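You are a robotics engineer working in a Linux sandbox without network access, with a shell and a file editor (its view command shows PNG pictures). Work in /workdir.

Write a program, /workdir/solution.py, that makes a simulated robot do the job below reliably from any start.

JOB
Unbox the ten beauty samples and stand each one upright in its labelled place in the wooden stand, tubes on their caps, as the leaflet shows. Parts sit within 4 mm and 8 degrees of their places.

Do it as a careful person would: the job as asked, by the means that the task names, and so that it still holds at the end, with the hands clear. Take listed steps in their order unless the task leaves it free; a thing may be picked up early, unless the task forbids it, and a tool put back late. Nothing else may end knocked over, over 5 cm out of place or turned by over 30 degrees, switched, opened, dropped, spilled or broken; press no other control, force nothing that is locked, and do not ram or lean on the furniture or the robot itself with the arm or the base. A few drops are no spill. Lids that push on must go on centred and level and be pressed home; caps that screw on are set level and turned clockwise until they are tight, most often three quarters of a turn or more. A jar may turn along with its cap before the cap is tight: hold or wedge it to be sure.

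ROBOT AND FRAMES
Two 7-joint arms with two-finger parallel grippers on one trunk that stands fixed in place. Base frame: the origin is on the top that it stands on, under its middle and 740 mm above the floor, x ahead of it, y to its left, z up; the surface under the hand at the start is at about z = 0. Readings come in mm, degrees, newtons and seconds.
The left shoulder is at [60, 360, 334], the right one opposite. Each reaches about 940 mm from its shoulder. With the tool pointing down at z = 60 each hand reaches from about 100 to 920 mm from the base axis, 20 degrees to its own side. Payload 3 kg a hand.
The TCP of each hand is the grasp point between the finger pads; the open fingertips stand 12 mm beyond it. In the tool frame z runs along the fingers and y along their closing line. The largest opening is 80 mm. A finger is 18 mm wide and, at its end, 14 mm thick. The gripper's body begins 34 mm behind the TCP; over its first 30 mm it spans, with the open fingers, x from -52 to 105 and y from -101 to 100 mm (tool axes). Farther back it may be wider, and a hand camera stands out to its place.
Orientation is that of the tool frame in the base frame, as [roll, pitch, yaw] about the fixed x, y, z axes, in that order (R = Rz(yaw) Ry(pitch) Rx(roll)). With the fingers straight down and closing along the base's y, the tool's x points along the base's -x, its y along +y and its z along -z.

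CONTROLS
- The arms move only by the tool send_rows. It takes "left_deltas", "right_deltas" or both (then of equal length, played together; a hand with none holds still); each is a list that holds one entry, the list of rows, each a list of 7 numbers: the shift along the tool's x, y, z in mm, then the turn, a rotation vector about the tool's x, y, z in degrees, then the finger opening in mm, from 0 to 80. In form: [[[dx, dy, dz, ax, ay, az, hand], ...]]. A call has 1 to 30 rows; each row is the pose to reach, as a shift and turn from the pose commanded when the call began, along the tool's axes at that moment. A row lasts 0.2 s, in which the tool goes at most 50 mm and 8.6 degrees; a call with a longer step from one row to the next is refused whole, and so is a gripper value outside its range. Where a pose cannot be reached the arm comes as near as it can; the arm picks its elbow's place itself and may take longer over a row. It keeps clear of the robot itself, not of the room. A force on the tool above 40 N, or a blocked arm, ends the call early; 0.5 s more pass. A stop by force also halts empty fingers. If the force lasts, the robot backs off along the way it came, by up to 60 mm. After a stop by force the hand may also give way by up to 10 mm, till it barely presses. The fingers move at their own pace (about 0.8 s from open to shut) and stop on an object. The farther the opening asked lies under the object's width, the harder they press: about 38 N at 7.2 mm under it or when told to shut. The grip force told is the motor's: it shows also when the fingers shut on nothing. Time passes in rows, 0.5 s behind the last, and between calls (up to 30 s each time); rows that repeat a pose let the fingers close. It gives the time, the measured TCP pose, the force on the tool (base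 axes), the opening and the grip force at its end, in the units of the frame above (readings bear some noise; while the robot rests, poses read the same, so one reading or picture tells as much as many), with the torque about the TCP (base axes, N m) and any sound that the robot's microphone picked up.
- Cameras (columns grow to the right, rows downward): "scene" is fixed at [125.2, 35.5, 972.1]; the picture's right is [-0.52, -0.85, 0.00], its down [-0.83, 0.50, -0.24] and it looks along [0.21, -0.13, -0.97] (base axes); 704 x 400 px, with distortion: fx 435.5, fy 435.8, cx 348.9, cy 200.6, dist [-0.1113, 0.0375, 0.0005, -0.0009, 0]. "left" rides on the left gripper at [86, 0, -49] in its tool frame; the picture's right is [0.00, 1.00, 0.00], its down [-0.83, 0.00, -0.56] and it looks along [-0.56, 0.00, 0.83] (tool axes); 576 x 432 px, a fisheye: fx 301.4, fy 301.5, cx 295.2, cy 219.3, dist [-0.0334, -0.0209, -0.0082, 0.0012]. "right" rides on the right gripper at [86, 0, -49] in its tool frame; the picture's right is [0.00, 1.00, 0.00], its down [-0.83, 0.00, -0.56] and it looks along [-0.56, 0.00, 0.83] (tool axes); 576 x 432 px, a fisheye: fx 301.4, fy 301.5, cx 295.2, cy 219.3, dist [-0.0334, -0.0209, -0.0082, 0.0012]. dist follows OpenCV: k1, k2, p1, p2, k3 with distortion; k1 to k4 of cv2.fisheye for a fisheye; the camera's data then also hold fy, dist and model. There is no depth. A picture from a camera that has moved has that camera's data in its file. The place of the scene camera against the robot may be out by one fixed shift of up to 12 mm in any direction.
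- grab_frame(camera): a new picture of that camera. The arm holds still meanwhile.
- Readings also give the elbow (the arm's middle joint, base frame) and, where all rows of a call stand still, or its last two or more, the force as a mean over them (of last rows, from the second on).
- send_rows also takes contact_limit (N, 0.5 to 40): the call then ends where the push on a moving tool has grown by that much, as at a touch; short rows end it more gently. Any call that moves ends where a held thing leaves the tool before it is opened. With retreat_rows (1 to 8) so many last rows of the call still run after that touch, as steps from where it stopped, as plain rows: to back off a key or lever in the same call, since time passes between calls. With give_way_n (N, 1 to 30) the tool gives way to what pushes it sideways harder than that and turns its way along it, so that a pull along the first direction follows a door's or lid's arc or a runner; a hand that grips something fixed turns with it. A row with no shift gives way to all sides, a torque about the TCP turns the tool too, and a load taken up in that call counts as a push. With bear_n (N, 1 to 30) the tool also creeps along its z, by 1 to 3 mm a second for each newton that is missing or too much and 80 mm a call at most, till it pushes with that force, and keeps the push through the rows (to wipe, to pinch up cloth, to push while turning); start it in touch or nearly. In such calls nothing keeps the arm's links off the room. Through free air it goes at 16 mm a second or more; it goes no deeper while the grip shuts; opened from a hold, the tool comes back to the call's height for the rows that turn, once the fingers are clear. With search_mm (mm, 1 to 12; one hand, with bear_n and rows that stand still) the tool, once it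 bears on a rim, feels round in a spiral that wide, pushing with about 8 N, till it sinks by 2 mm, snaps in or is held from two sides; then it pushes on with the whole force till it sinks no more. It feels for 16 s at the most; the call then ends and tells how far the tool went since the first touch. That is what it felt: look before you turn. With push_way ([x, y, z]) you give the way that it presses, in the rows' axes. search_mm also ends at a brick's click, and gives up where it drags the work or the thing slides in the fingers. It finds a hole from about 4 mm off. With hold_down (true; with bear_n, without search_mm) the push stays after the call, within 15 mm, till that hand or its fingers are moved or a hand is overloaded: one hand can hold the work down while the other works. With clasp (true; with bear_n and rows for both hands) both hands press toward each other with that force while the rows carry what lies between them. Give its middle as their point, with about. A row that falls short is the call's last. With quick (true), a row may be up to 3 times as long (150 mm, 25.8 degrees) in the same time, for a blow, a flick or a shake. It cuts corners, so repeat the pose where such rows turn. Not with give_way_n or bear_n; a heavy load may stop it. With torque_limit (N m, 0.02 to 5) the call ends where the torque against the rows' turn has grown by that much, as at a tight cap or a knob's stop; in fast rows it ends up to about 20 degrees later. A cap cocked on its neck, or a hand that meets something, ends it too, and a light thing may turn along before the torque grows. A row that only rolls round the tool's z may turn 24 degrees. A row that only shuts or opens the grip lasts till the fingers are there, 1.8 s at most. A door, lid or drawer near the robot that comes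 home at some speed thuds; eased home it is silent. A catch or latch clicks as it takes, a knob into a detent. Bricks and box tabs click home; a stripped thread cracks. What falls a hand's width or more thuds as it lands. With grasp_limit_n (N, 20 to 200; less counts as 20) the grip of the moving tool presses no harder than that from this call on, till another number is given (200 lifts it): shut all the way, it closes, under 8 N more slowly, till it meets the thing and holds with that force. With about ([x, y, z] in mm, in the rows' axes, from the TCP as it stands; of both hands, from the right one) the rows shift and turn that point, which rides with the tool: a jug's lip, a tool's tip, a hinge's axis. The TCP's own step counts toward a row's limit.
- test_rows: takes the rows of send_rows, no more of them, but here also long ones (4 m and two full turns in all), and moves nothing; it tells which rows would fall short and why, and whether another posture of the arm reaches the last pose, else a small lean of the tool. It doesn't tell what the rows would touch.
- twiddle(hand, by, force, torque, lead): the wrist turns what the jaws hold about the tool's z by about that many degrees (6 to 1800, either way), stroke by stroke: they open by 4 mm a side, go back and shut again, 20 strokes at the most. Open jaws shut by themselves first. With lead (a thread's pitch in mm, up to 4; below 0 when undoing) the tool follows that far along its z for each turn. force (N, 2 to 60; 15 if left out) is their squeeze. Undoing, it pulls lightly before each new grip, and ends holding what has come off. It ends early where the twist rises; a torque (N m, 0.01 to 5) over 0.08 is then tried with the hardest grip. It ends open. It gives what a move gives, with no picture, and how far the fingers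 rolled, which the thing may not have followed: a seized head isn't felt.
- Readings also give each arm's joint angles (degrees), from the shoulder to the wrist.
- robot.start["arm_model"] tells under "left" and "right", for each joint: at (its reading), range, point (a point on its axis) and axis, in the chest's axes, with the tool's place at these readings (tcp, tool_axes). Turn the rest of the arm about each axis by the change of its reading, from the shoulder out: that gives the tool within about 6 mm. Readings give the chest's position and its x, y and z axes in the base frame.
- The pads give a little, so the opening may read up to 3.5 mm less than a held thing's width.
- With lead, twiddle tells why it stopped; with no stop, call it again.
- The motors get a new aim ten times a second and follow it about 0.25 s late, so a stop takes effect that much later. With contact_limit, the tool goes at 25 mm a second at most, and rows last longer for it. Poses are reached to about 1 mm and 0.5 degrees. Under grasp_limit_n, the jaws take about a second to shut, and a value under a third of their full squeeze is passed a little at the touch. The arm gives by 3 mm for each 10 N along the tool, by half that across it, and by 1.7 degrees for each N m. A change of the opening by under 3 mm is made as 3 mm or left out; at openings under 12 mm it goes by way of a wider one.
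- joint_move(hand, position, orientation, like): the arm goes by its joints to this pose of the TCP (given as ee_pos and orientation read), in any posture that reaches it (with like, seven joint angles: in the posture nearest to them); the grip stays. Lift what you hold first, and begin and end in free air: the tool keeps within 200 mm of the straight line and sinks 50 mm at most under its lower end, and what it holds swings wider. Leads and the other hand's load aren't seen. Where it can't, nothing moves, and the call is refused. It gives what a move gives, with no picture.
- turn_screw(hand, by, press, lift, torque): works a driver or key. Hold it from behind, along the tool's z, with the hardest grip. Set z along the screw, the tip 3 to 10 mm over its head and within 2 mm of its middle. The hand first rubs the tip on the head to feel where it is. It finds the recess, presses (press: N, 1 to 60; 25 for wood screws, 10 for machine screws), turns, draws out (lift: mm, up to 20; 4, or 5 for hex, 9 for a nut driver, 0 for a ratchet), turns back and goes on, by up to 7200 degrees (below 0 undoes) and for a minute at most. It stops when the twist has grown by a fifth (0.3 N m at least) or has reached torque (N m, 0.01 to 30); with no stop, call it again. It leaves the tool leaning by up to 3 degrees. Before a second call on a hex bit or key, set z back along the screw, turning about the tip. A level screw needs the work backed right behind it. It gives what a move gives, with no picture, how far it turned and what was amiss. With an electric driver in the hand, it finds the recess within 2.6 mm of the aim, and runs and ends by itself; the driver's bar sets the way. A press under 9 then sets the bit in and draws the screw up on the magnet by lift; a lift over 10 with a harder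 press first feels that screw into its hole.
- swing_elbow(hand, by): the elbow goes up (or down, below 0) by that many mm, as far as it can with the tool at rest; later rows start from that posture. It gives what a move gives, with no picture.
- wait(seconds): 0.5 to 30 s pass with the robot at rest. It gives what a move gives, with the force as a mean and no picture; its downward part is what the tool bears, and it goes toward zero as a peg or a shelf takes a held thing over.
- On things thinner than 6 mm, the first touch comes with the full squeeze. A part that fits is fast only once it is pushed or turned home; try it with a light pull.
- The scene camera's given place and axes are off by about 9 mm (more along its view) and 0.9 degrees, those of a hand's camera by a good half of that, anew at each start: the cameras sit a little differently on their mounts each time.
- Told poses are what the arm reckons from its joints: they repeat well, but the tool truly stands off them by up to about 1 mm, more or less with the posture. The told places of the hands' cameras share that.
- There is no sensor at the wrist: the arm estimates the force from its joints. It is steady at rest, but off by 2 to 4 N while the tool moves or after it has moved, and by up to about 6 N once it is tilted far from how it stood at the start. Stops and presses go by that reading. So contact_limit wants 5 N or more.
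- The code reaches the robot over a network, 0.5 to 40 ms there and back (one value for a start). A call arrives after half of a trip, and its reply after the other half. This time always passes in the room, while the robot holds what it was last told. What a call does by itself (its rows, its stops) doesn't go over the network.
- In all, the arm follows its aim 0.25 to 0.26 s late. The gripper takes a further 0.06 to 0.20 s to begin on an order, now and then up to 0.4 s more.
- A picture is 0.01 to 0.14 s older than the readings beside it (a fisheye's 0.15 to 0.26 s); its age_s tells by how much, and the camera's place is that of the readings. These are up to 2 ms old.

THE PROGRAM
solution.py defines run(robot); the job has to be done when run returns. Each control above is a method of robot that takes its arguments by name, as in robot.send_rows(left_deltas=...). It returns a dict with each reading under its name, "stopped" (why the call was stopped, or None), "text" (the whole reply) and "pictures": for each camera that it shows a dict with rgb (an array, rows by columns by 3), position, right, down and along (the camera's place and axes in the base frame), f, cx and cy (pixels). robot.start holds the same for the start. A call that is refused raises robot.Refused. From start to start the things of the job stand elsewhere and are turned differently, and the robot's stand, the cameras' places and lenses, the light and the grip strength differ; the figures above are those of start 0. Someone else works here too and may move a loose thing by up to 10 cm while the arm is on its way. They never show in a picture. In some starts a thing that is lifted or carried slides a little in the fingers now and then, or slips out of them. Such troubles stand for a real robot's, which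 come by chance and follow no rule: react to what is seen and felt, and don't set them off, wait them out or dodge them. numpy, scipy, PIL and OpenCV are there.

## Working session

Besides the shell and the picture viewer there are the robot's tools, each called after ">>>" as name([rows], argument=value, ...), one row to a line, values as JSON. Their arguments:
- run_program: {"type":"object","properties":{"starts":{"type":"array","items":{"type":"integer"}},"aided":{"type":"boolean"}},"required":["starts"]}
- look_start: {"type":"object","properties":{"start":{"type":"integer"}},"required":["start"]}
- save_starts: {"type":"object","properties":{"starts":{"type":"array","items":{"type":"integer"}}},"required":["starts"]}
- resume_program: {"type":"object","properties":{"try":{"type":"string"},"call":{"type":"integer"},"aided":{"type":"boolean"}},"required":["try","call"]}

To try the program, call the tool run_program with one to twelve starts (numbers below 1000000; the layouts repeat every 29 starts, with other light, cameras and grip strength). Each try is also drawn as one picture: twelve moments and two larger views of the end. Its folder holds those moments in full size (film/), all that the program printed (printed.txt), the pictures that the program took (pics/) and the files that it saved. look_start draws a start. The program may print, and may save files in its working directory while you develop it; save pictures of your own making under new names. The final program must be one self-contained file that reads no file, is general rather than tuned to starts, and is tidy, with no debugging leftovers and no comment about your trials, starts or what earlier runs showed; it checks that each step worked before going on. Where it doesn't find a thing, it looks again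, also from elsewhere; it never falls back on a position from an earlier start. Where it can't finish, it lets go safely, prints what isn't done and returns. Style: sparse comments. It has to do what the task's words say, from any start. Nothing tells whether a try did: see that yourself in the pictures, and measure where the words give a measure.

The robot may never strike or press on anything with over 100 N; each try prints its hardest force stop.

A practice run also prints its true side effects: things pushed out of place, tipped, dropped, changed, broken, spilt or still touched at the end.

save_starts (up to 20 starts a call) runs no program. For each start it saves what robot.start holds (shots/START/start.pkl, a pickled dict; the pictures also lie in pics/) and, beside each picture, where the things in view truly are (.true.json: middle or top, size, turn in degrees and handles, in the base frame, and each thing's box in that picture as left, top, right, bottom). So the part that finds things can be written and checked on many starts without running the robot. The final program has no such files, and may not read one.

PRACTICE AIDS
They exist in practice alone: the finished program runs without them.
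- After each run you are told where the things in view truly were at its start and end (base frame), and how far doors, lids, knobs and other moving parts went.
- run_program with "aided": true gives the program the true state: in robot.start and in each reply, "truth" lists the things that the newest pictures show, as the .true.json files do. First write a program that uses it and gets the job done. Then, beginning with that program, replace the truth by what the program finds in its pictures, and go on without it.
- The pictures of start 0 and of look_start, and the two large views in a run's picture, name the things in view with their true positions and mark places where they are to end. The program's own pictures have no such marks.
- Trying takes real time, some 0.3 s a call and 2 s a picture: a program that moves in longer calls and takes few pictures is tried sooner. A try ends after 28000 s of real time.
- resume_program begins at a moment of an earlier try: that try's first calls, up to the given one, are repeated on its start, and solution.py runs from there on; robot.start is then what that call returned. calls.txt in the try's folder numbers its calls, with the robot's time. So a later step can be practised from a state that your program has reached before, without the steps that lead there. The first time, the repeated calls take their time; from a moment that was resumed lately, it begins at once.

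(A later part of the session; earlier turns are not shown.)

```bash
cd /workdir; cat src/c_arm.py src/f_moves.py src/b_things.py
```

```text
# ---------------------------------------------------------------- the arms

DOWN = np.diag([-1.0, 1.0, -1.0])
FINGERTIP, PAD_GIVE = 12, 1.3
CAMERA_PLACE, CAMERA_DIP = np.array([86.0, 0.0, -49.0]), 55.8
FINGER = np.array([(x, y, z) for x in (-9, 9) for y, z in ((0, 12), (14, 12), (27, -24), (27, -34), (0, -8), (8, -34))])
FINGERS = {side: Hull(FINGER * (1, side, 1)) for side in (-1, 1)}
PALM = [lofted(None, SQUARE, (-34, 21, 102), (-60, 24, 102), (-100, 31, 102)),
        block((-52, -25), (-17, 17), (-78, -37)),
        block((76, 113), (-17, 17), (-78, -38)),
        block((25, 90), (-8, 8), (-105, -65)),
        block((-28, 28), (-98, 98), (-140, -100)),
        lofted(None, circle(12), (-100, 47, 47), (-190, 47, 47))]
FINGER_SKIN = FINGERS[1].skin(4)[0]
PALM_SKIN = np.vstack([hull.skin(spacing)[0] for hull, spacing in zip(PALM, (9, 8, 9, 14, 22, 22))])
LINK_RADII = np.r_[80, 76, 76, 70, 62, np.full(12, 58), 46, 46, np.full(3, 58)]
FOREARM = np.array([(0, 0, -330), (0, 0, -265), (0, 30, -205), (0, 60, -140), (0, 68, -70), (0, 70, 0), (0, 0, 0)])


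def hand_solids(tool, opening):
    return placed(tool, PALM) + [(tool @ pose((0, side * opening / 2, 0)), FINGERS[side]) for side in FINGERS]


def hand_balls(tool, opening):
    finger = FINGER_SKIN + (0, opening / 2, 0)
    points = np.vstack([finger, finger * (1, -1, 1), PALM_SKIN])
    return carry(tool, points), np.r_[np.zeros(2 * len(finger)), np.full(len(PALM_SKIN), 2.0)]


def gaps_to_links(points, links):
    return (size(points[:, None] - links) - LINK_RADII[:len(links)]).min(1)


class Arm:
    UPPER, FORE, WRIST = np.array([82.5, 0, 316]), np.array([-82.5, 0, 384]), np.array([-88.0, 0, 207])

    def __init__(self, robot, name):
        self.robot, self.name = robot, name
        model = robot.start['arm_model'][name]
        self.limits = np.array(model['range'])
        self.shoulder = np.array(model['point'][0]) + robot.start['chest position']
        self.side = 1 if name == 'left' else -1
        self.signs = np.where(np.arange(7) % 2, 1, -self.side)
        self.read(robot.start)
        self.aim, self.asked = self.tool, min(80.0, self.opening)
        self.held = self.hold = self.grey = None
        self.calibrated = self.gentle = False
        camera = robot.start['pictures'][name]
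        axes = Rotation.from_matrix(np.transpose([camera[key] for key in ('right', 'down', 'along')])).as_matrix()
        self.mount = pose(CAMERA_PLACE, self.tool[:3, :3].T @ axes)

    def read(self, reply):
        def value(key):
            return np.array(reply[f'{self.name}_{key}'], float)

        self.tool = pose(value('ee_pos'), Rotation.from_euler('xyz', value('orientation'), degrees=True).as_matrix())
        self.joints, self.force = value('joint angles'), value('force')
        self.opening, self.squeeze = float(value('opening')), float(value('grip_force'))

    def chain(self, joints):
        turns = list(itertools.accumulate(
            (rot(Y if i % 2 else Z, angle) for i, angle in enumerate(joints * self.signs)), np.matmul))
        elbow = self.shoulder + turns[2] @ self.UPPER
        wrist = elbow + turns[3] @ self.FORE
        return turns, elbow, wrist, pose(wrist + turns[5] @ self.WRIST, turns[6])

    def tool_at(self, joints):
        return self.chain(joints)[3]

    def links(self, joints):
        """Middles of balls that cover the links; the first 12 are the column and the upper arm."""
        turns, elbow, wrist, tool = self.chain(joints)
        return np.vstack([self.shoulder * (1, 1, 0) + (15, 0, 10),
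                          np.linspace(self.shoulder * (1, 1, 0.25), self.shoulder, 5),
                          self.shoulder + np.outer((-70, 70), turns[1][:, Y]),
                          self.shoulder + np.outer((75, 145, 215), turns[2][:, Z]),
                          elbow - turns[2] @ (45, 0, 55),
                          elbow + np.outer((-55, 55), turns[3][:, Y]),
                          carry(pose(wrist, turns[4]), FOREARM * (1, -self.side, 1)),
                          carry(tool, [(0, 0, -215)])])

    def margin(self, joints):
        return np.minimum(joints - self.limits[:, 0], self.limits[:, 1] - joints)

    def postures(self, tool):
        """Joint angles that reach the pose, for a range of angles of the last joint."""
        last = np.arange(self.limits[6, 0] + 4, self.limits[6, 1] - 3, 2.5) * self.signs[6]
        hand = tool[:3, :3] @ rot(Z, -last)
        span = tool[:3, 3] - times(hand, self.WRIST) - self.shoulder
        upper, fore = size(self.UPPER), size(self.FORE)
        straight = np.arcsin(self.UPPER[X] / upper) - np.arcsin(self.FORE[X] / fore)
        found = []
        with np.errstate(invalid='ignore', divide='ignore'):
            bend = np.degrees(straight + np.arccos((size(span) ** 2 - upper ** 2 - fore ** 2) / (2 * upper * fore)))
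            in_fore = times(rot(Y, -bend), self.UPPER) + self.FORE
            in_hand = times(np.swapaxes(hand, 1, 2), span)
            for flip in (1, -1):
                nod = (flip * np.arccos(in_fore[:, Z] / np.hypot(in_hand[:, X], in_hand[:, Z]))
                       - np.arctan2(in_hand[:, X], in_hand[:, Z]))
                nod = (np.degrees(nod) + 107) % 360 - 107
                across = times(rot(Y, nod), in_hand) / in_fore[:, :1]
                roll = np.degrees(np.arctan2(-across[:, Y], across[:, X]))
                arm = hand @ rot(Y, -nod) @ rot(Z, -roll) @ rot(Y, -bend)
                for back in (1, -1):
                    first = np.degrees([np.arctan2(back * arm[:, 1, 2], back * arm[:, 0, 2]),
                                        back * np.arccos(np.clip(arm[:, 2, 2], -1, 1)),
                                        np.arctan2(back * arm[:, 2, 1], -back * arm[:, 2, 0])])
                    found.append(np.c_[first.T, bend, roll, nod, last] * self.signs)
        found = np.vstack(found)
        return found[(self.margin(found).min(-1) > 4) & (abs(found[:, 4]) < 125)]

    def strain(self, joints):
        """How awkward postures are: near a joint's end, stretched out, or with the elbow to the side."""
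        tight = np.maximum(0, 1 - self.margin(joints) / (25, 20, 25, 15, 25, 20, 14))
        stretched = np.maximum(0, 1 - (joints[..., 3] - 27) / 35)
        twisted = (joints[..., [0, 2, 4]] / (130, 70, 90)) ** 2
        leant_back = np.maximum(0, -joints[..., 1] - 50) / 15
        return 10 * (tight ** 2).sum(-1) + 10 * stretched ** 2 + twisted.sum(-1) + leant_back ** 2

    def follow(self, tools):
        """(strain, postures) for passing smoothly through the poses, or None."""
        costs = trails = None
        for tool in tools:
            found = self.postures(tool)
            if not len(found):
                return None
            strain = self.strain(found) / len(tools)
            kept = np.argsort(strain)[:60]
            found, strain = found[kept], strain[kept]
            if trails is None:
                costs, trails = strain, found[:, None]
            else:
                total = costs + (size(found[:, None] - trails[:, -1]) / 45) ** 4
                costs = total.min(1) + strain
                trails = np.concatenate([trails[total.argmin(1)], found[:, None]], 1)
        return costs.min(), trails[costs.argmin()]

    def balls(self, joints, opening, load=None):
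        """Balls that cover the hand and its load, given as (sample, hold)."""
        tool = self.tool_at(joints)
        points, radii = hand_balls(tool, opening)
        if load:
            sample, hold = load
            points = np.vstack([points, carry(tool @ inverse(hold), sample.skin[::3])])
            radii = np.r_[radii, np.full(len(points) - len(radii), 2.0)]
        return points, radii

    def load(self):
        return (self.held, self.hold) if self.held else None

    def solids(self):
        return hand_solids(self.tool, self.opening)

    def rows(self, goals, openings=None, **limits):
        """Moves through the poses, one row each; tells whether the last one was reached."""
        openings = openings or [self.asked] * len(goals)
        rows = [[*map(float, step_between(self.aim, goal)), float(opening)] for goal, opening in zip(goals, openings)]
        reply = self.robot.send_rows(**{f'{self.name}_deltas': [rows]}, **limits)
        self.read(reply)
        self.asked = openings[-1]
        miss = step_between(goals[-1], self.tool)
        reached = not reply['stopped'] and size(miss[:3]) < 4 and size(miss[3:]) < 3
        self.aim = goals[-1] if reached else self.tool
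        return reached

    def line(self, start, goal, pace):
        step = step_between(start, goal)
        count = int(np.clip(np.ceil(max(size(step[:3]) / pace, size(step[3:]) / 6)), 1, 24))
        return list(start @ from_step(np.outer(np.arange(1, count + 1) / count, step)))

    def glide(self, goal, pace=30, opening=None, **limits):
        goals = self.line(self.aim, goal, pace) + [goal]
        return self.rows(goals, None if opening is None else [opening] * len(goals), **limits)

    def trimmed(self, goal):
        """The goal, with half of what the motors now leave over taken out."""
        return pose((self.aim[:3, 3] - self.tool[:3, 3]) / 2) @ goal

    def set_fingers(self, opening):
        self.rows([self.aim], [opening])

    def grip(self, gently):
        limit = {} if gently == self.gentle else {'grasp_limit_n': 20 if gently else 200}
        self.gentle = gently
        self.rows([self.aim], [0], **limit)

    def downward(self):
        return (-UP @ self.aim[:3, :3]).tolist()

    def feel_for_hole(self):
        self.rows([self.aim] * 2, bear_n=6, search_mm=3.5, push_way=self.downward())
        self.aim = self.tool

    def swing(self, joints, splits=3):
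        """Goes to the posture by the joints, in shorter pieces where that is refused; tells whether it got there."""
        goal = self.tool_at(joints)
        angles = Rotation.from_matrix(goal[:3, :3]).as_euler('xyz', degrees=True)
        try:
            reply = self.robot.joint_move(hand=self.name, position=goal[:3, 3].tolist(), orientation=angles.tolist(),
                                          like=joints.tolist())
        except self.robot.Refused:
            if abs(joints - self.joints).max() < 15:
                return self.glide(goal)
            return splits > 0 and self.swing((self.joints + joints) / 2, splits - 1) and self.swing(joints, splits - 1)
        self.read(reply)
        reached = not reply['stopped'] and size(self.tool[:3, 3] - goal[:3, 3]) < 6
        self.aim = goal if reached else self.tool
        return reached


# ---------------------------------------------------------------- getting about

def hops(arm, start, goal):
    """Splits a line in joint space so that the tool keeps near a straight line in each piece."""
    places = np.array([arm.tool_at(joints)[:3, 3] for joints in np.linspace(start, goal, 9)])
    stray = size(places - np.linspace(places[0], places[-1], 9)).max()
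    if stray < 120 and places[:, Z].min() > min(places[0, Z], places[-1, Z]) - 30:
        return [goal]
    return hops(arm, start, (start + goal) / 2) + hops(arm, (start + goal) / 2, goal)


class Mover(Planner):
    def check_grip(self, arm):
        if sample := arm.held:
            sample.pose = arm.tool @ inverse(arm.hold)
            if arm.opening < 0.4:
                arm.held = None
                sample.forget()
                raise Surprise(f'the {sample.name} left the fingers')

    def travel(self, arm, goal):
        for attempt in range(4):
            if abs(arm.joints - goal).max() < 4 and size(arm.tool[:3, 3] - arm.tool_at(goal)[:3, 3]) < 4:
                return
            path = [arm.joints] + self.route(arm, goal, direct=attempt == 0)
            arrived = all(arm.swing(joints) for pair in zip(path, path[1:]) for joints in hops(arm, *pair))
            self.check_grip(arm)
            if arrived:
                return
        raise Setback(f'the {arm.name} arm did not get there')

    def arrange(self, arm, goal, other_goal):
        """Brings the other arm to its posture and then this one, by way of parking where they cross."""
        other = self.other(arm)
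        across = arm.side * arm.tool[Y, 3] < 0 and self.gap_between(other, other.joints, arm.joints, hands=False) < 40
        crossing = across or self.gap_between(other, other_goal, arm.joints, other.load()) < 40
        for parked_first in ([], [arm], [other, arm])[int(crossing):]:
            try:
                for each in parked_first:
                    self.travel(each, self.parked[each][0])
                self.travel(other, other_goal)
                return self.travel(arm, goal)
            except Setback as setback:
                failure = setback
        raise failure

    def go(self, arm, goal, **how):
        if any(sample.pose is None for sample in self.samples):
            how.setdefault('contact_limit', 10)
        reached = arm.glide(goal, **how)
        self.check_grip(arm)
        if not reached:
            raise Setback(f'the {arm.name} hand stopped short')

    def rise(self, arm):
        """Lifts the hand and its load straight up, gently at first, as far toward a safe height as it goes."""
        lowest = arm.balls(arm.joints, arm.opening, arm.load())[0][:, Z].min()
        for rise in np.arange(SAFE_HEIGHT - lowest, 5, -20):
            goal = raised(arm.aim, rise)
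            if len(arm.postures(goal)):
                clear = raised(arm.aim, min(rise, 25))
                arm.rows(arm.line(arm.aim, clear, 7) + arm.line(clear, goal, 30))
                break
        self.check_grip(arm)


# ---------------------------------------------------------------- the things
# A thing's frame is at the middle of its foot, with z up and its label facing -x.

Hole = namedtuple('Hole', 'x y top depth width round')
HOLE_DEPTH = 20
FOAM_TOP, POCKET_FLOOR = 24, 4
SACHET_LEAN = pose((1.3, 0, 0), rot(Y, 2.5))
ANY_WAY, BOTH_WAYS, BY_FACES = range(0, 360, 5), (0, 90, 180, 270), (90, 270)


class Thing:
    """symmetry: the turn about z that leaves its shape alone; marks: (colour, edges, directions away from it)."""

    def __init__(self, name, hulls, symmetry=360, marks=()):
        self.name, self.hulls, self.symmetry, self.marks = name, hulls, symmetry, marks
        self.pose = self.last_pose = None
        self.corners = np.vstack([hull.corners for hull in hulls])
        self.girth = 2 * np.ptp(self.corners, axis=0).sum()
        self.length = self.corners[:, Z].max()
        self.rests = [pose()]
        self.colour = next((hull.colour for hull in hulls if hull.colour not in ('white', 'gold')), 'white')
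        self.coloured = [hull for hull in hulls if hull.colour == self.colour]

    def solids(self):
        return [] if self.pose is None else placed(self.pose, self.hulls)

    def middle(self, at):
        return carry(at, [self.length / 2 * UP])[..., 0, :]

    def twins(self, at):
        """The poses in which it fills the same space."""
        return at[None]

    def forget(self):
        if self.pose is not None:
            self.pose, self.last_pose = None, self.pose


class Sample(Thing):
    """packed: its pose in the box; ways, heights: where the fingers can hold it from above."""

    def __init__(self, name, hulls, hole, packed, symmetry, ways, heights):
        super().__init__(name, hulls, symmetry)
        self.hole, self.packed, self.ways, self.heights = hole, packed, ways, heights
        self.skin = np.vstack([hull.skin(4)[0] for hull in hulls])
        self.thin = self.corners[:, X].max() < 5
        self.seat = pose((hole.x, hole.y, hole.top - HOLE_DEPTH)) @ (SACHET_LEAN if self.thin else pose())
        turns = [pose(), spun(Y, max(90, tilt_of(packed)))]
        if symmetry == 180 and not self.thin:
            turns.append(spun(Y, 90) @ spun(Z, 90))
        if symmetry == 10 or len(hulls) == 1:
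            turns.append(spun(Y, 180))
        self.foot_hold = 11 if len(hulls) > 1 and not self.thin else 26
        self.soft = 'carton' in name or self.thin
        self.reversible = len({hull.colour for hull in hulls}) == 1
        self.rests = [raised(turn, -carry(turn, self.corners)[:, Z].min()) for turn in turns]
        self.flips = [end @ spun(Z, turn) for end in (pose(), pose(self.length * UP, rot(X, 180))) for turn in (0, 180)]
        self.printed = np.array([1, 1 if self.thin or hole.round else -1, -1, -1])
        self.ink = 3.0 * self.printed
        self.done = self.tried = False
        self.failures = Counter()

    def twins(self, at):
        ends = self.flips[:1 + 2 * self.reversible:2]
        return np.array([at @ end @ spun(Z, turn) for end in ends for turn in range(0, 360, self.symmetry)])

    def heading(self):
        """Points on the print that marks its top, and their normal; printed tells which flips of it bear print."""
        if self.hole.round:
            return grid(range(-10, 11, 2), range(-10, 11, 2), [self.length]), UP
        depth, width, length = self.corners.max(0)
        return grid([-depth], np.linspace(-0.55, 0.55, 20) * width, np.linspace(0.77, 0.88, 6) * length), -np.eye(3)[X]


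def sachet(width, thickness, length):
    pillow = [(0.05, 0.15), (0.2, 0.68), (0.35, 0.95), (0.5, 1), (0.65, 0.95), (0.8, 0.68), (0.95, 0.15)]
    return [block((-0.4, 0.4), (-width / 2, width / 2), (0, length), 'cream'),
            lofted('cream', circle(12), *[(z * length, t * thickness / 2, width / 2 - 4) for z, t in pillow])]


def tube(colour, diameter, cap, width, length):
    radius = diameter / 2
    belly = np.array([(cap, radius, radius), (length, 0.5, width / 2)]).T @ (0.68, 0.32) + (0, 0.2, 0.45)
    return [barrel('white', 0.5, cap, diameter),
            lofted(colour, circle(24), (cap, radius, radius), belly, (length, 0.5, width / 2))]


def make_samples():
    def pocket(x, y):
        return pose((x, y, POCKET_FLOOR))

    def lying(x, y, z, tilt):
        return pose((x, y, z), rot(Y, tilt))

    return [
        Sample('large sachet', sachet(75, 8, 100), Hole(45, 98.5, 46, 9.6, 80, False),
               pocket(90, 85), 180, BY_FACES, (88, 92, 96)),
        Sample('small sachet', sachet(60, 6, 80), Hole(45, 12, 46, 8.6, 65, False),
               pocket(90, -95), 180, BY_FACES, (70, 74, 78)),
        Sample('shampoo can', [barrel('blue', 1, 76, 35.2), barrel('white', 76, 106, 34.6)],
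               Hole(46.4, -58.4, 46, 38, 38, True), pocket(88, -8), 10, ANY_WAY, (92, 98)),
        Sample('mask tube', tube('mint', 27.2, 21.5, 41.2, 95), Hole(46.5, -118.7, 46, 30, 30, True),
               lying(-108, 90, 40.5, 99), 180, BOTH_WAYS, (76, 82, 88)),
        Sample('hand cream', tube('pink', 22.2, 20, 33.3, 85), Hole(-30, 123.5, 28, 25, 25, True),
               lying(-104, -88, 38.5, 99), 180, BOTH_WAYS, (68, 74, 80)),
        Sample('nail polish', [lofted('orange', ROUNDED_SQUARE, (0, 14, 14), (34, 14, 14), (36, 13, 13)),
                               barrel('black', 36, 68, 15.2, 13.8)],
               Hole(-30, 71.1, 28, 31, 31, False), pocket(28, -100), 90, ANY_WAY, (58, 62, 66)),
        Sample('scent vial', [barrel('yellow', 0, 44, 17.2), barrel('gold', 44, 64, 16)],
               Hole(-30, 24, 28, 20, 20, True), pocket(30, 100), 10, ANY_WAY, (56, 60, 64)),
        Sample('lipstick', [block((-10, 10), (-10, 10), (0, 28), 'gold'), block((-10, 10), (-10, 10), (28, 70), 'red')],
               Hole(-30, -18.1, 28, 23, 23, False), pocket(28, -35), 90, BOTH_WAYS, (60, 64, 68, 71)),
        Sample('lip balm', [lofted('purple', circle(24), (0, 16, 16), (1, 17, 17), (36.8, 17, 17), (38, 15.8, 15.8))],
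               Hole(-30, -67.4, 28, 37, 37, True), pocket(28, 35), 10, ANY_WAY, (36, 39, 42)),
        Sample('serum carton', [block((-10, 10), (-15.8, 15.8), (0, 75), 'white')], Hole(-30, -122.6, 28, 23, 35, False),
               lying(-100.5, 0, 34, 90), 180, BOTH_WAYS, (62, 67, 72)),
    ]


def rim(hole):
    shape = circle(32) if hole.round else SQUARE
    corners = np.c_[shape * (hole.depth / 2, hole.width / 2) + (hole.x, hole.y), np.full(len(shape), hole.top)]
    edges = np.stack([corners, np.roll(corners, -1, 0)], 1)
    return 'wood', edges, unit(np.cross(UP, edges[:, 1] - edges[:, 0]))


STAND = [block((-75, 0), (-150, 150), (0, 28), 'wood'), block((0, 75), (-150, 150), (0, 46), 'wood')]
BOX_HALF, BOX_TOP = (128, 145), 34
BOX = ([block((-125, 125), (-142, 142), (0, FOAM_TOP), 'dark')]
       + [block((x - 1.5, x + 1.5), (-145, 145), (0, BOX_TOP), 'rose') for x in (-126.5, 126.5)]
       + [block((-128, 128), (y - 1.5, y + 1.5), (0, BOX_TOP), 'rose') for y in (-143.5, 143.5)])
FOAM_SPOTS = grid([-55], (-70, -35, 0, 35, 70), [FOAM_TOP])
LEAFLET_WIDTH, LEAFLET_LEAN = 420, 27
LEAFLET = [block((0, 180), (-235, 235), (0, 300))]
WALL = [block((0, 300), (-1500, 1500), (0, 1500))]
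ROOM = placed(pose(), [block((-300, 1500), (-1500, 1500), (-100, 0)),
                       block((-150, 55), (-50, 65), (0, 200)), block((-300, 10), (-30, 45), (200, 700))])
ARM_BASE = barrel(None, 0, 130, 200)
TOPMOST = 135
UNEXPLORED = placed(pose(), [block((100, 800), (-900, 900), (0, TOPMOST))])
FAR_SIDE = placed(pose(), [block((480, 800), (-900, 900), (0, 270)), block((670, 970), (-1500, 1500), (0, 1500))])
```

```bash
cd /workdir; cat src/g_watch.py
```

```text
# ---------------------------------------------------------------- finding and following the things

# How far a pose may be off: along x, y, z in mm, and round them in degrees.
SETTLED, SHIFTED, TUMBLED = (2, 2, 0.7, 1, 1, 2.5), (8, 8, 0.7, 1, 1, 12), (6, 6, 5, 8, 8, 12)
SEATED = (1.5, 1.5, 1, 2, 2, 4)
HOLDER_SETTLED, HOLDER_SOUGHT = (1.5, 1.5, 0.7, 0.1, 0.1, 0.4), (12, 12, 5, 0.5, 0.5, 4)
HELD, OFFERED, SLID = (1.5, 0.5, 2.5, 1, 2, 1.5), (2, 1, 2, 1, 2.5, 1), (5, 0.7, 6, 1, 8, 1.5)
TOURS = [((380, -330), (380, 330), (380, -80), (380, 100)),
         ((260, -480), (260, 480), (230, -200), (230, 200), (430, -210), (430, 210))]
CELL = 5
TABLE = np.stack(np.meshgrid(np.arange(40.0, 700, CELL), np.arange(-750.0, 751, CELL), 0, indexing='ij'), -1)[:, :, 0]


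def at_rest(sample, at, level):
    """The nearest pose in which the sample simply rests on a surface at that level."""
    ups = np.vstack([sample.twins(rest)[:, Z, :3] for rest in sample.rests]) @ at[:3, :3].T
    lean = np.cross(ups[ups[:, Z].argmax()], UP)
    middle = pose(sample.middle(at))
    at = middle @ pose(turn=Rotation.from_rotvec(unit(lean) * np.arcsin(size(lean))).as_matrix()) @ inverse(middle) @ at
    return raised(at, level - carry(at, sample.corners)[:, Z].min())


def believed(match, edges=0.6):
    return match.seen >= 15 and match.edges > edges and match.colour > 0.14


def sure(sample, match, edges):
    return believed(match, edges + 0.3 * match.spill * (sample.colour != 'white'))


def belied(match):
    return match.seen >= 50 and match.edges < 0.5 and match.colour < 0.25


def merit(match):
    return (match.edges + 0.5 * match.colour * (1 - match.spill)) * match.seen / (match.seen + 10)


def edge_on(view, sample):
    """Whether a sachet shows too little of itself to be measured."""
    return sample.thin and abs(unit(sample.middle(sample.pose) - view.camera[:3, 3]) @ sample.pose[:3, X]) < 0.25


def apart(thing, first, second):
    return size(carry(first, thing.corners) - carry(second, thing.corners)).max(-1).min()


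def distinct(thing, poses, count):
    found = []
    for at in poses:
        if len(found) < count and all(apart(thing, thing.twins(at), other) > thing.girth / 12 for other in found):
            found.append(at)
    return found


def evidence(views, colour, points, blockers):
    """0 to 1: how well the pictures show that colour at the points."""
    total, count = 0, 0.5
    for view in views:
        pixels = view.project(carry(inverse(view.camera), points))
        seen = view.shows(pixels)
        seen[seen] = ~hidden(view.camera[:3, 3], points[seen], view.blockers + blockers)
        share = view.share(colour) * (1 - view.share('wood') * (colour != 'wood'))
        total, count = total + seen * share[view.index(pixels)], count + seen
    return np.float32(total / count)


def footprint(corners):
    """A filter for maps of the table that answers to a patch of this shape."""
    half = int(abs(corners[:, :2]).max() / CELL) + 4
    inner = np.zeros((2 * half + 1,) * 2, np.float32)
    cv2.fillConvexPoly(inner, cv2.convexHull(np.int32(corners[:, 1::-1] / CELL + half + 0.5)), 1)
    around = cv2.dilate(inner, np.ones((7, 7))) - inner
    return inner / inner.sum() - 0.8 * around / around.sum()


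class Watcher(Mover):
    def __init__(self, robot):
        super().__init__(robot)
        self.surveys = 0
        self.surveyed = self.just_surveyed = False

    def snap(self, arm, opening=None):
        arm.set_fingers(arm.asked if arm.held or opening is None else opening)
        self.check_grip(arm)
        picture = self.robot.grab_frame(camera=arm.name)['pictures'][arm.name]
        loads = [solid for each in self.arms if each.held for solid in each.held.solids()]
        return View(arm, picture, arm.solids()[-2:] + self.other(arm).solids() + loads)

    def look(self, target, distance, bearing, dip=65, arms=None):
        bearings = [(abs(swerve) / 10, bearing + swerve) for swerve in range(-90, 91, 15)]
        for arm, *postures in self.lookouts(np.array([target], float), distance, bearings, dip, arms or self.arms):
            with suppress(Setback):
                self.arrange(arm, *postures)
                return self.snap(arm, 80)
        raise Setback('no place to look from')

    def side_views(self, holder):
        """The other hand's picture of the held sample, if it can take one, tied to this hand by way of the stand."""
        views, aside = [], self.other(holder).joints
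        for arm, joints, _ in self.side_lookouts(holder):
            with suppress(Setback):
                self.travel(arm, joints)
                views.append(self.snap(arm, 80))
                break
        self.travel(self.other(holder), aside)
        self.check_grip(holder)
        for view in views:
            match = self.fit(self.stand, [view], self.stand.pose, (2, 2, 2, 0.2, 0.2, 0.3))
            if match.seen > 150 and believed(match, 0.7):
                view.tool = self.stand.pose @ inverse(match.pose) @ view.tool
        return views

    def overview(self, tour):
        return [self.look((x, y, 0), 380, 0, 70, [self.arms[int(y > 0)]]) for x, y in tour]

    def around(self, place, distance):
        return [self.look(place, distance, bearing) for bearing in (35, -35)]

    def scenery(self, but):
        things = [thing for thing in [self.stand, self.box] + self.samples if thing is not but and not self.holding(thing)]
        return [solid for thing in things for solid in thing.solids()]

    def read_print(self, sample, views):
        """Tells top from foot by the print where the shape does not; tells whether the pose had to be flipped."""
        if not sample.reversible:
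            return False
        points, normal = sample.heading()
        for view, (index, flip) in itertools.product(views, enumerate(sample.flips)):
            frame = inverse(view.camera) @ sample.pose @ flip
            sighting, toward = Sighting(view, sample, lambda _: frame, self.scenery(sample)), inverse(frame)[:3, 3] - points.mean(0)
            seen = sighting.visible(points, None)
            if unit(toward) @ normal > 0.3 and size(toward) < 330 and seen.mean() > 0.6:
                detail = np.median(view.fine_detail[view.index(sighting.pixels(points[seen], None))])
                sample.ink[index] += np.clip((detail - 0.012) / 0.008, -1, 1)
        orders = np.arange(4)[:, None] ^ np.arange(4)
        best = np.argmax(sample.ink[orders] @ sample.printed - (0, 1, 1.1, 1.1))
        sample.pose, sample.ink = sample.pose @ sample.flips[best], sample.ink[orders[best]]
        if arm := self.holding(sample):
            arm.hold = inverse(sample.pose) @ arm.tool
        return best > 0

    def fit(self, thing, views, guess, spread, pivot=None, rounds=4):
        """Moves the guess along and round the pivot's axes till it matches the pictures."""
        pivot = pose(thing.middle(guess)) if pivot is None else pivot
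        rest, scenery, squash = inverse(pivot) @ guess, self.scenery(thing), np.eye(4)
        if (arm := self.holding(thing)) and by_edges(thing, arm.hold):
            squash[Y, Y] = (arm.opening + PAD_GIVE) / np.ptp(thing.corners[:, Y])

        def sighting(view):
            toward = inverse(view.camera) @ pivot
            return Sighting(view, thing, lambda steps: toward @ from_step(steps) @ rest @ squash, scenery)

        fit = Fit([sighting(view) for view in views], spread)
        match = fit.fine(fit.rough(np.zeros(6), rounds=rounds)[1] if rounds else np.zeros(6))
        return match._replace(pose=pivot @ from_step(match.steps) @ rest)

    def onto_top(self, points):
        """The points under these on the table, the foam or the stand."""
        points = points * (1, 1, 0)
        for frame, hull in self.stand.solids() + self.box.solids()[:1]:
            over = (abs(carry(inverse(frame), points) - hull.middle) < hull.half)[..., :2].all(-1)
            points[over, Z] = hull.corners[:, Z].max()
        return points

    def resting_poses(self, thing, views, count):
        """For each way to rest, the poses in which the pictures best show the thing's colour."""
        top, blockers = self.onto_top(TABLE), self.scenery(thing) + self.leaflet.solids() + self.room[1:]
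        corners = np.vstack([hull.corners for hull in thing.coloured])
        found = []
        for rest in thing.rests:
            options, points = [], top + carry(rest, corners).mean(0) * UP
            shown = evidence(views, thing.colour, points, blockers)
            if thing.colour == 'white':
                shown = np.where(top[..., Z] > 0, shown, evidence(views, 'bright', points, blockers))
            turn = thing.symmetry if tilt_of(rest) % 180 < 1 else 360
            for angle in np.arange(0, turn, 10) - turn // 20 * 10:
                turned = spun(Z, angle) @ pose(thing.middle(rest) * (-1, -1, 0)) @ rest
                score = cv2.filter2D(shown, -1, footprint(carry(turned, corners)))
                peaks = (score == cv2.dilate(score, np.ones((9, 9)))) & (score > max(0.4 * score.max(), 0.02))
                options += zip(score[peaks], pose(top[peaks]) @ turned)
            found += distinct(thing, [at for _, at in sorted(options, key=lambda option: -option[0])], count)
        return found

    def leaning_poses(self, sample, views, place):
        """Poses of any attitude near the place in which all pictures show the sample's colour and creases, best first."""
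        cells = place * (1, 1, 0) + grid(range(-100, 101, 5), range(-100, 101, 5), range(5, 110, 5))
        cells = cells[cells[:, Z] > self.onto_top(cells)[:, Z]]
        odds = np.float64(evidence(views, sample.colour, cells, self.scenery(sample))) ** 4 + 1e-9
        inner = np.vstack([hull.skin(sample.girth / 25)[0] for hull in sample.coloured])
        centre = inner.mean(0)
        creases = np.vstack([hull.edges[hull.sharp] for hull in sample.hulls]) - centre
        points, index = spread_along(creases, size(creases[:, 1] - creases[:, 0]).sum() / 25.3)
        ahead, inner = points + unit(creases[index, 1] - creases[index, 0]), 0.85 * (inner - centre)

        def scores(poses, slack):
            total = 0
            for view in views:
                edge, along, inside = (view.project(carry(inverse(view.camera) @ poses, each)) for each in (points, ahead, inner))
                colour = (view.share(sample.colour)[view.index(inside)] * view.shows(inside)).mean(-1, dtype=float)
                total += np.sqrt(colour) * (0.2 + view.nearness(edge, (along - edge)[..., ::-1] * (1, -1), slack).mean(-1))
            return total

        poses = pose(self.random.choice(cells, 20000, p=odds / odds.sum()), Rotation.random(20000, self.random).as_matrix())
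        poses = poses[np.argsort(-scores(poses, 9))[:200]]
        for scatter in (9, 8, 7, 6, 5, 4, 3, 2):
            trials = poses[:, None] @ from_step(self.random.normal(0, scatter, (40, 6)) * self.random.uniform(size=(40, 1)))
            poses = trials[np.arange(len(poses)), scores(trials, scatter).argmax(1)]
        return poses[np.argsort(-scores(poses, 3))] @ pose(-centre)

    def search(self, thing, views, guesses, spread):
        return [self.fit(thing, views, guess, spread, rounds=5) for guess in guesses]

    def calibrate(self, arm, views):
        """Finds how the camera really sits on the hand, from pictures of the stand."""
        def sighting(view):
            return Sighting(view, self.stand, lambda steps: inverse(view.camera @ from_step(steps[..., :6]))
                            @ levelled(self.stand.pose) @ from_step(steps[..., 6:]), self.scenery(self.stand))

        fit = Fit([sighting(view) for view in views if view.arm is arm], (4, 4, 6, 0.6, 0.6, 0.6, 5, 5, 0.7, 0.05, 0.05, 1))
        match = fit.fine(fit.rough(np.zeros(12), rounds=6)[1], (5, 4, 3, 2.5, 2))
        if match.edges < 0.7:
            raise Setback(f'the pictures of the {arm.name} camera do not agree')
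        arm.mount, arm.calibrated = arm.mount @ from_step(match.steps[:6]), True
        self.stand.pose = levelled(self.stand.pose) @ from_step(match.steps[6:])

    def find_leaflet(self, views):
        """Its plane is the one on which the print of all pictures falls together."""
        columns = np.arange(-500, 501, 4)
        sheet = grid([0], columns, range(8, 130, 4))
        middle = (self.stand.pose[:3, 3] + self.box.pose[:3, 3]) / 2
        prints = [np.tanh(8 * (cv2.GaussianBlur(view.light, (0, 0), 1.5) - cv2.GaussianBlur(view.light, (0, 0), 5)))
                  for view in views]

        def plane(x, turn):
            return pose((x, middle[Y], 0), rot(Z, turn) @ rot(Y, LEAFLET_LEAN))

        def agreement(option):
            pixels = [view.project(carry(inverse(view.camera) @ plane(*option), sheet)) for view in views]
            shades = np.array([image[view.index(at)] * view.shows(at) for image, view, at in zip(prints, views, pixels)])
            by_column = (shades.sum(0) ** 2 - (shades ** 2).sum(0)).reshape(len(columns), -1).sum(1)
            sums = np.convolve(by_column, np.ones(LEAFLET_WIDTH // 4), 'same')
            return sums.max(), columns[sums.argmax()]

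        best = max(grid(middle[X] + np.arange(120, 330, 4), range(-12, 13, 3)), key=agreement)
        best = max(best + grid(range(-3, 4), range(-2, 3)), key=agreement)
        self.leaflet.pose = plane(*best) @ pose((0, agreement(best)[1], 0))
        self.wall.pose = pose((self.leaflet.pose[X, 3] + 200, 0, 0))

    def expect(self, samples):
        for sample in samples:
            sample.pose = self.stand.pose @ sample.seat if sample.done else self.box.pose @ sample.packed

    def survey(self):
        """Finds the stand, the box, the leaflet and the samples, and calibrates the cameras on the way."""
        resting = [sample for sample in self.samples if not self.holding(sample)]
        for thing in [self.stand, self.box] + resting:
            thing.forget()
        self.unexplored = UNEXPLORED + (FAR_SIDE if self.leaflet.pose is None else [])
        self.surveys += 1
        views = self.overview(TOURS[0] + TOURS[1] * (self.surveys > 1))
        for holder in (self.stand, self.box):
            guesses = self.resting_poses(holder, views, 6)
            match = max(self.search(holder, views, guesses, HOLDER_SOUGHT), key=merit, default=None)
            if match is None or match.colour < 0.35:
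                raise Surprise(f'the {holder.name} is not in sight')
            holder.pose = levelled(match.pose)
        self.expect(resting)
        for arm in self.arms[::-1]:
            if not arm.calibrated:
                views += [self.look(self.stand.middle(self.stand.pose), 250, -arm.side * bearing, arms=[arm])
                          for bearing in (0, 60, 30)]
                self.calibrate(arm, views)
        views += self.around(self.box.middle(self.box.pose), 290)
        for holder in (self.stand, self.box):
            match = self.fit(holder, views, levelled(holder.pose), (6, 6, 0.7, 0.1, 0.1, 1))
            if not believed(match, 0.5):
                raise Surprise(f'the pictures of the {holder.name} do not agree')
            holder.pose = match.pose
        if self.leaflet.pose is None:
            self.find_leaflet(views)
        self.unexplored = []
        self.expect(resting)
        for sample in resting:
            match = self.fit(sample, views, sample.pose, SETTLED)
            sample.pose = match.pose if believed(match, 0.65) else None
        for sample in resting:
            if sample.pose is None:
                sample.done = False
                sample.last_pose = self.identify(sample, views)[0].pose
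        bare = cv2.erode(cv2.blur(evidence(views, 'white', TABLE, self.scenery(None)), (5, 5)), np.ones((15, 15)))
        self.free_spots = TABLE[::8, ::8][(bare > 0.4)[::8, ::8] & (TABLE[::8, ::8, X] > 230)]
        self.surveyed = self.just_surveyed = True

    def plausible(self, sample, match):
        solids = self.room + self.leaflet.solids() + self.wall.solids()
        return match.seen > 120 and clearance(carry(match.pose, sample.corners), 0, solids) > -8

    def identify(self, sample, views, leaning_near=None):
        """Matches of a sample, best first: in its pocket, in its place, where it was or else anywhere in view."""
        matches = [self.fit(sample, views, self.box.pose @ sample.packed, SETTLED)]
        matches += [self.fit(sample, views, self.stand.pose @ sample.seat @ spun(Z, turn), (*SEATED[:5], 15))
                    for turn in range(0, sample.symmetry, 45)]
        askew = self.search(sample, views, [sample.last_pose] * (sample.last_pose is not None), TUMBLED)
        if not any(sure(sample, match, 0.8) and match.seen > 120 for match in matches + askew):
            guesses = self.resting_poses(sample, views, 5)
            if leaning_near is not None:
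                guesses += distinct(sample, self.leaning_poses(sample, views, leaning_near), 12)
            askew += self.search(sample, views, guesses, TUMBLED)
        if askew := [match for match in askew if self.plausible(sample, match)]:
            best = max(askew, key=merit).pose
            flat = self.fit(sample, views, at_rest(sample, best, self.onto_top(sample.middle(best)[None])[0, Z]), SETTLED)
            matches += [flat] if self.plausible(sample, flat) else []
        ranked = [(merit(match) + 0.07, match) for match in matches] + [(merit(match), match) for match in askew]
        return [match for _, match in sorted(ranked, key=lambda pair: -pair[0])]

    def clues(self, sample, place):
        """Yields places at which to look closely for a sample: the given one, then any that wider looks suggest."""
        yield place
        for tour in TOURS:
            tried = []
            for match in self.identify(sample, self.reviewed(self.overview(tour))):
                place = sample.middle(match.pose)
                if believed(match, 0.45) and len(tried) < 3 and all(size(place - other) > 40 for other in tried):
                    tried.append(place)
                    sample.last_pose = match.pose
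                    yield place

    def examine(self, sample, place, leads=1):
        """The sample's pose from close pictures of the place or of a spot that they point to, or None."""
        views = self.reviewed(self.around(place, 250))
        match = self.identify(sample, views, place)[0]
        if size(sample.middle(match.pose) - place) > 50 and believed(match, 0.5) and leads:
            sample.last_pose = match.pose
            return self.examine(sample, sample.middle(match.pose), leads - 1)
        if not sure(sample, match, 0.78):
            views += [self.look(place, 250, bearing, 55) for bearing in (85, -85)]
            match = self.identify(sample, views, place)[0]
        found = size(sample.middle(match.pose) - place) < 70 and sure(sample, match, 0.64)
        return (match.pose if found else None), views

    def find(self, sample):
        before = self.box.pose @ sample.packed if sample.last_pose is None else sample.last_pose
        for place in self.clues(sample, np.minimum(sample.middle(before), (np.inf, np.inf, 70))):
            with suppress(Setback):
                found, views = self.examine(sample, place)
                if found is not None:
                    sample.pose = max(sample.twins(found), key=lambda twin: np.sum(twin[:3, :3] * before[:3, :3]))
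                    sample.ink *= apart(sample, sample.pose, before) < 15
                    self.read_print(sample, views)
                    sample.done = self.seated(sample, sample.pose)
                    return
        raise Setback(f'the {sample.name} is nowhere to be seen')

    def seated(self, sample, at):
        off = inverse(self.stand.pose @ sample.seat) @ at
        at_rim = carry(off, [HOLE_DEPTH * UP])[0] - HOLE_DEPTH * UP
        return size(at_rim[:2]) < 4 and abs(at_rim[Z]) < 4 and tilt_of(off) < 8

    def review(self, view):
        """Makes sure that nothing in the picture has been moved."""
        for holder in () if self.just_surveyed else (self.stand, self.box):
            matches = (self.fit(holder, [view], holder.pose, HOLDER_SETTLED, rounds=rounds) for rounds in (0, 4))
            if all(match.seen > 150 and match.edges < 0.56 for match in matches):
                self.surveyed = False
                raise Surprise(f'the {holder.name} seems to have been moved')
        for sample in self.samples:
            if sample.pose is not None and not sample.done and not self.holding(sample):
                if belied(self.fit(sample, [view], sample.pose, SETTLED, rounds=0)):
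                    sample.forget()
                    raise Surprise(f'the {sample.name} has been moved')

    def reviewed(self, views):
        for view in views:
            self.review(view)
        return views

    def sight(self, arm, sample):
        """Measures the sample just under the hand."""
        view, before = self.snap(arm), sample.pose
        self.review(view)
        if edge_on(view, sample):
            return
        match = self.fit(sample, [view], before, SETTLED)
        if not believed(match, 0.75):
            match = max(match, self.fit(sample, [view], before, SHIFTED, rounds=6), key=merit)
        sample.pose = match.pose
        if not believed(match) or apart(sample, match.pose, before) > 7:
            sample.forget()
            raise Surprise(f'the {sample.name} has been moved')
        if self.read_print(sample, [view]):
            raise Surprise(f'the {sample.name} lies the other way round')

    def measure_hold(self, arm, view, closely=False):
        """Measures how the sample sits in the fingers, in doubt from two sides; tells how far it has slid."""
        sample, own = arm.held, view.arm is arm
        before, spread = sample.pose, HELD if own else OFFERED
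        if edge_on(view, sample) and not closely:
            return 0
        match = self.fit(sample, [view], before, spread, arm.tool)
        doubt = closely or not believed(match, 0.75) or abs(match.steps / spread).max() > 2.5
        more = [] if not doubt else self.side_views(arm) if own else [self.snap(arm)]
        if more:
            guesses = [arm.tool @ pose(slide * UP, rot(Y, swing)) @ inverse(arm.hold)
                       for slide in (0, 10) for swing in (0, -15, 15, -30, 30, -50, 50, -75, 75)]
            matches = [self.fit(sample, [view] + more, guess, SLID, arm.tool) for guess in guesses]
            gripped = [each for each in matches if fits_fingers(sample, inverse(each.pose) @ arm.tool, arm.opening)]
            best = max(gripped or matches, key=lambda each: merit(each) - min(apart(sample, each.pose, before) / 200, 0.05))
            match = self.fit(sample, [view] + more * own, best.pose, spread, arm.tool)
        elif edge_on(view, sample):
            return 0
        if believed(match, 0.55):
            sample.pose, arm.hold = match.pose, inverse(match.pose) @ arm.tool
            if self.read_print(sample, [view] + more):
                raise Surprise(f'the {sample.name} is held the other way round')
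        return apart(sample, sample.pose, before)

    def measure_stand(self, view):
        match = self.fit(self.stand, [view], levelled(self.stand.pose), HOLDER_SETTLED)
        if believed(match, 0.7):
            for sample in self.samples:
                if sample.done:
                    sample.pose = match.pose @ inverse(self.stand.pose) @ sample.pose
            self.stand.pose = match.pose

    def inspect(self, sample, views):
        """Checks that a sample stands in its place; if in doubt, it has to be looked for."""
        match = self.fit(sample, views, sample.pose, SEATED)
        shown = believed(match, 0.65) and not all(edge_on(view, sample) for view in views)
        sample.done = shown and self.seated(sample, match.pose) and not self.read_print(sample, views)
        if not sample.done:
            sample.forget()
```

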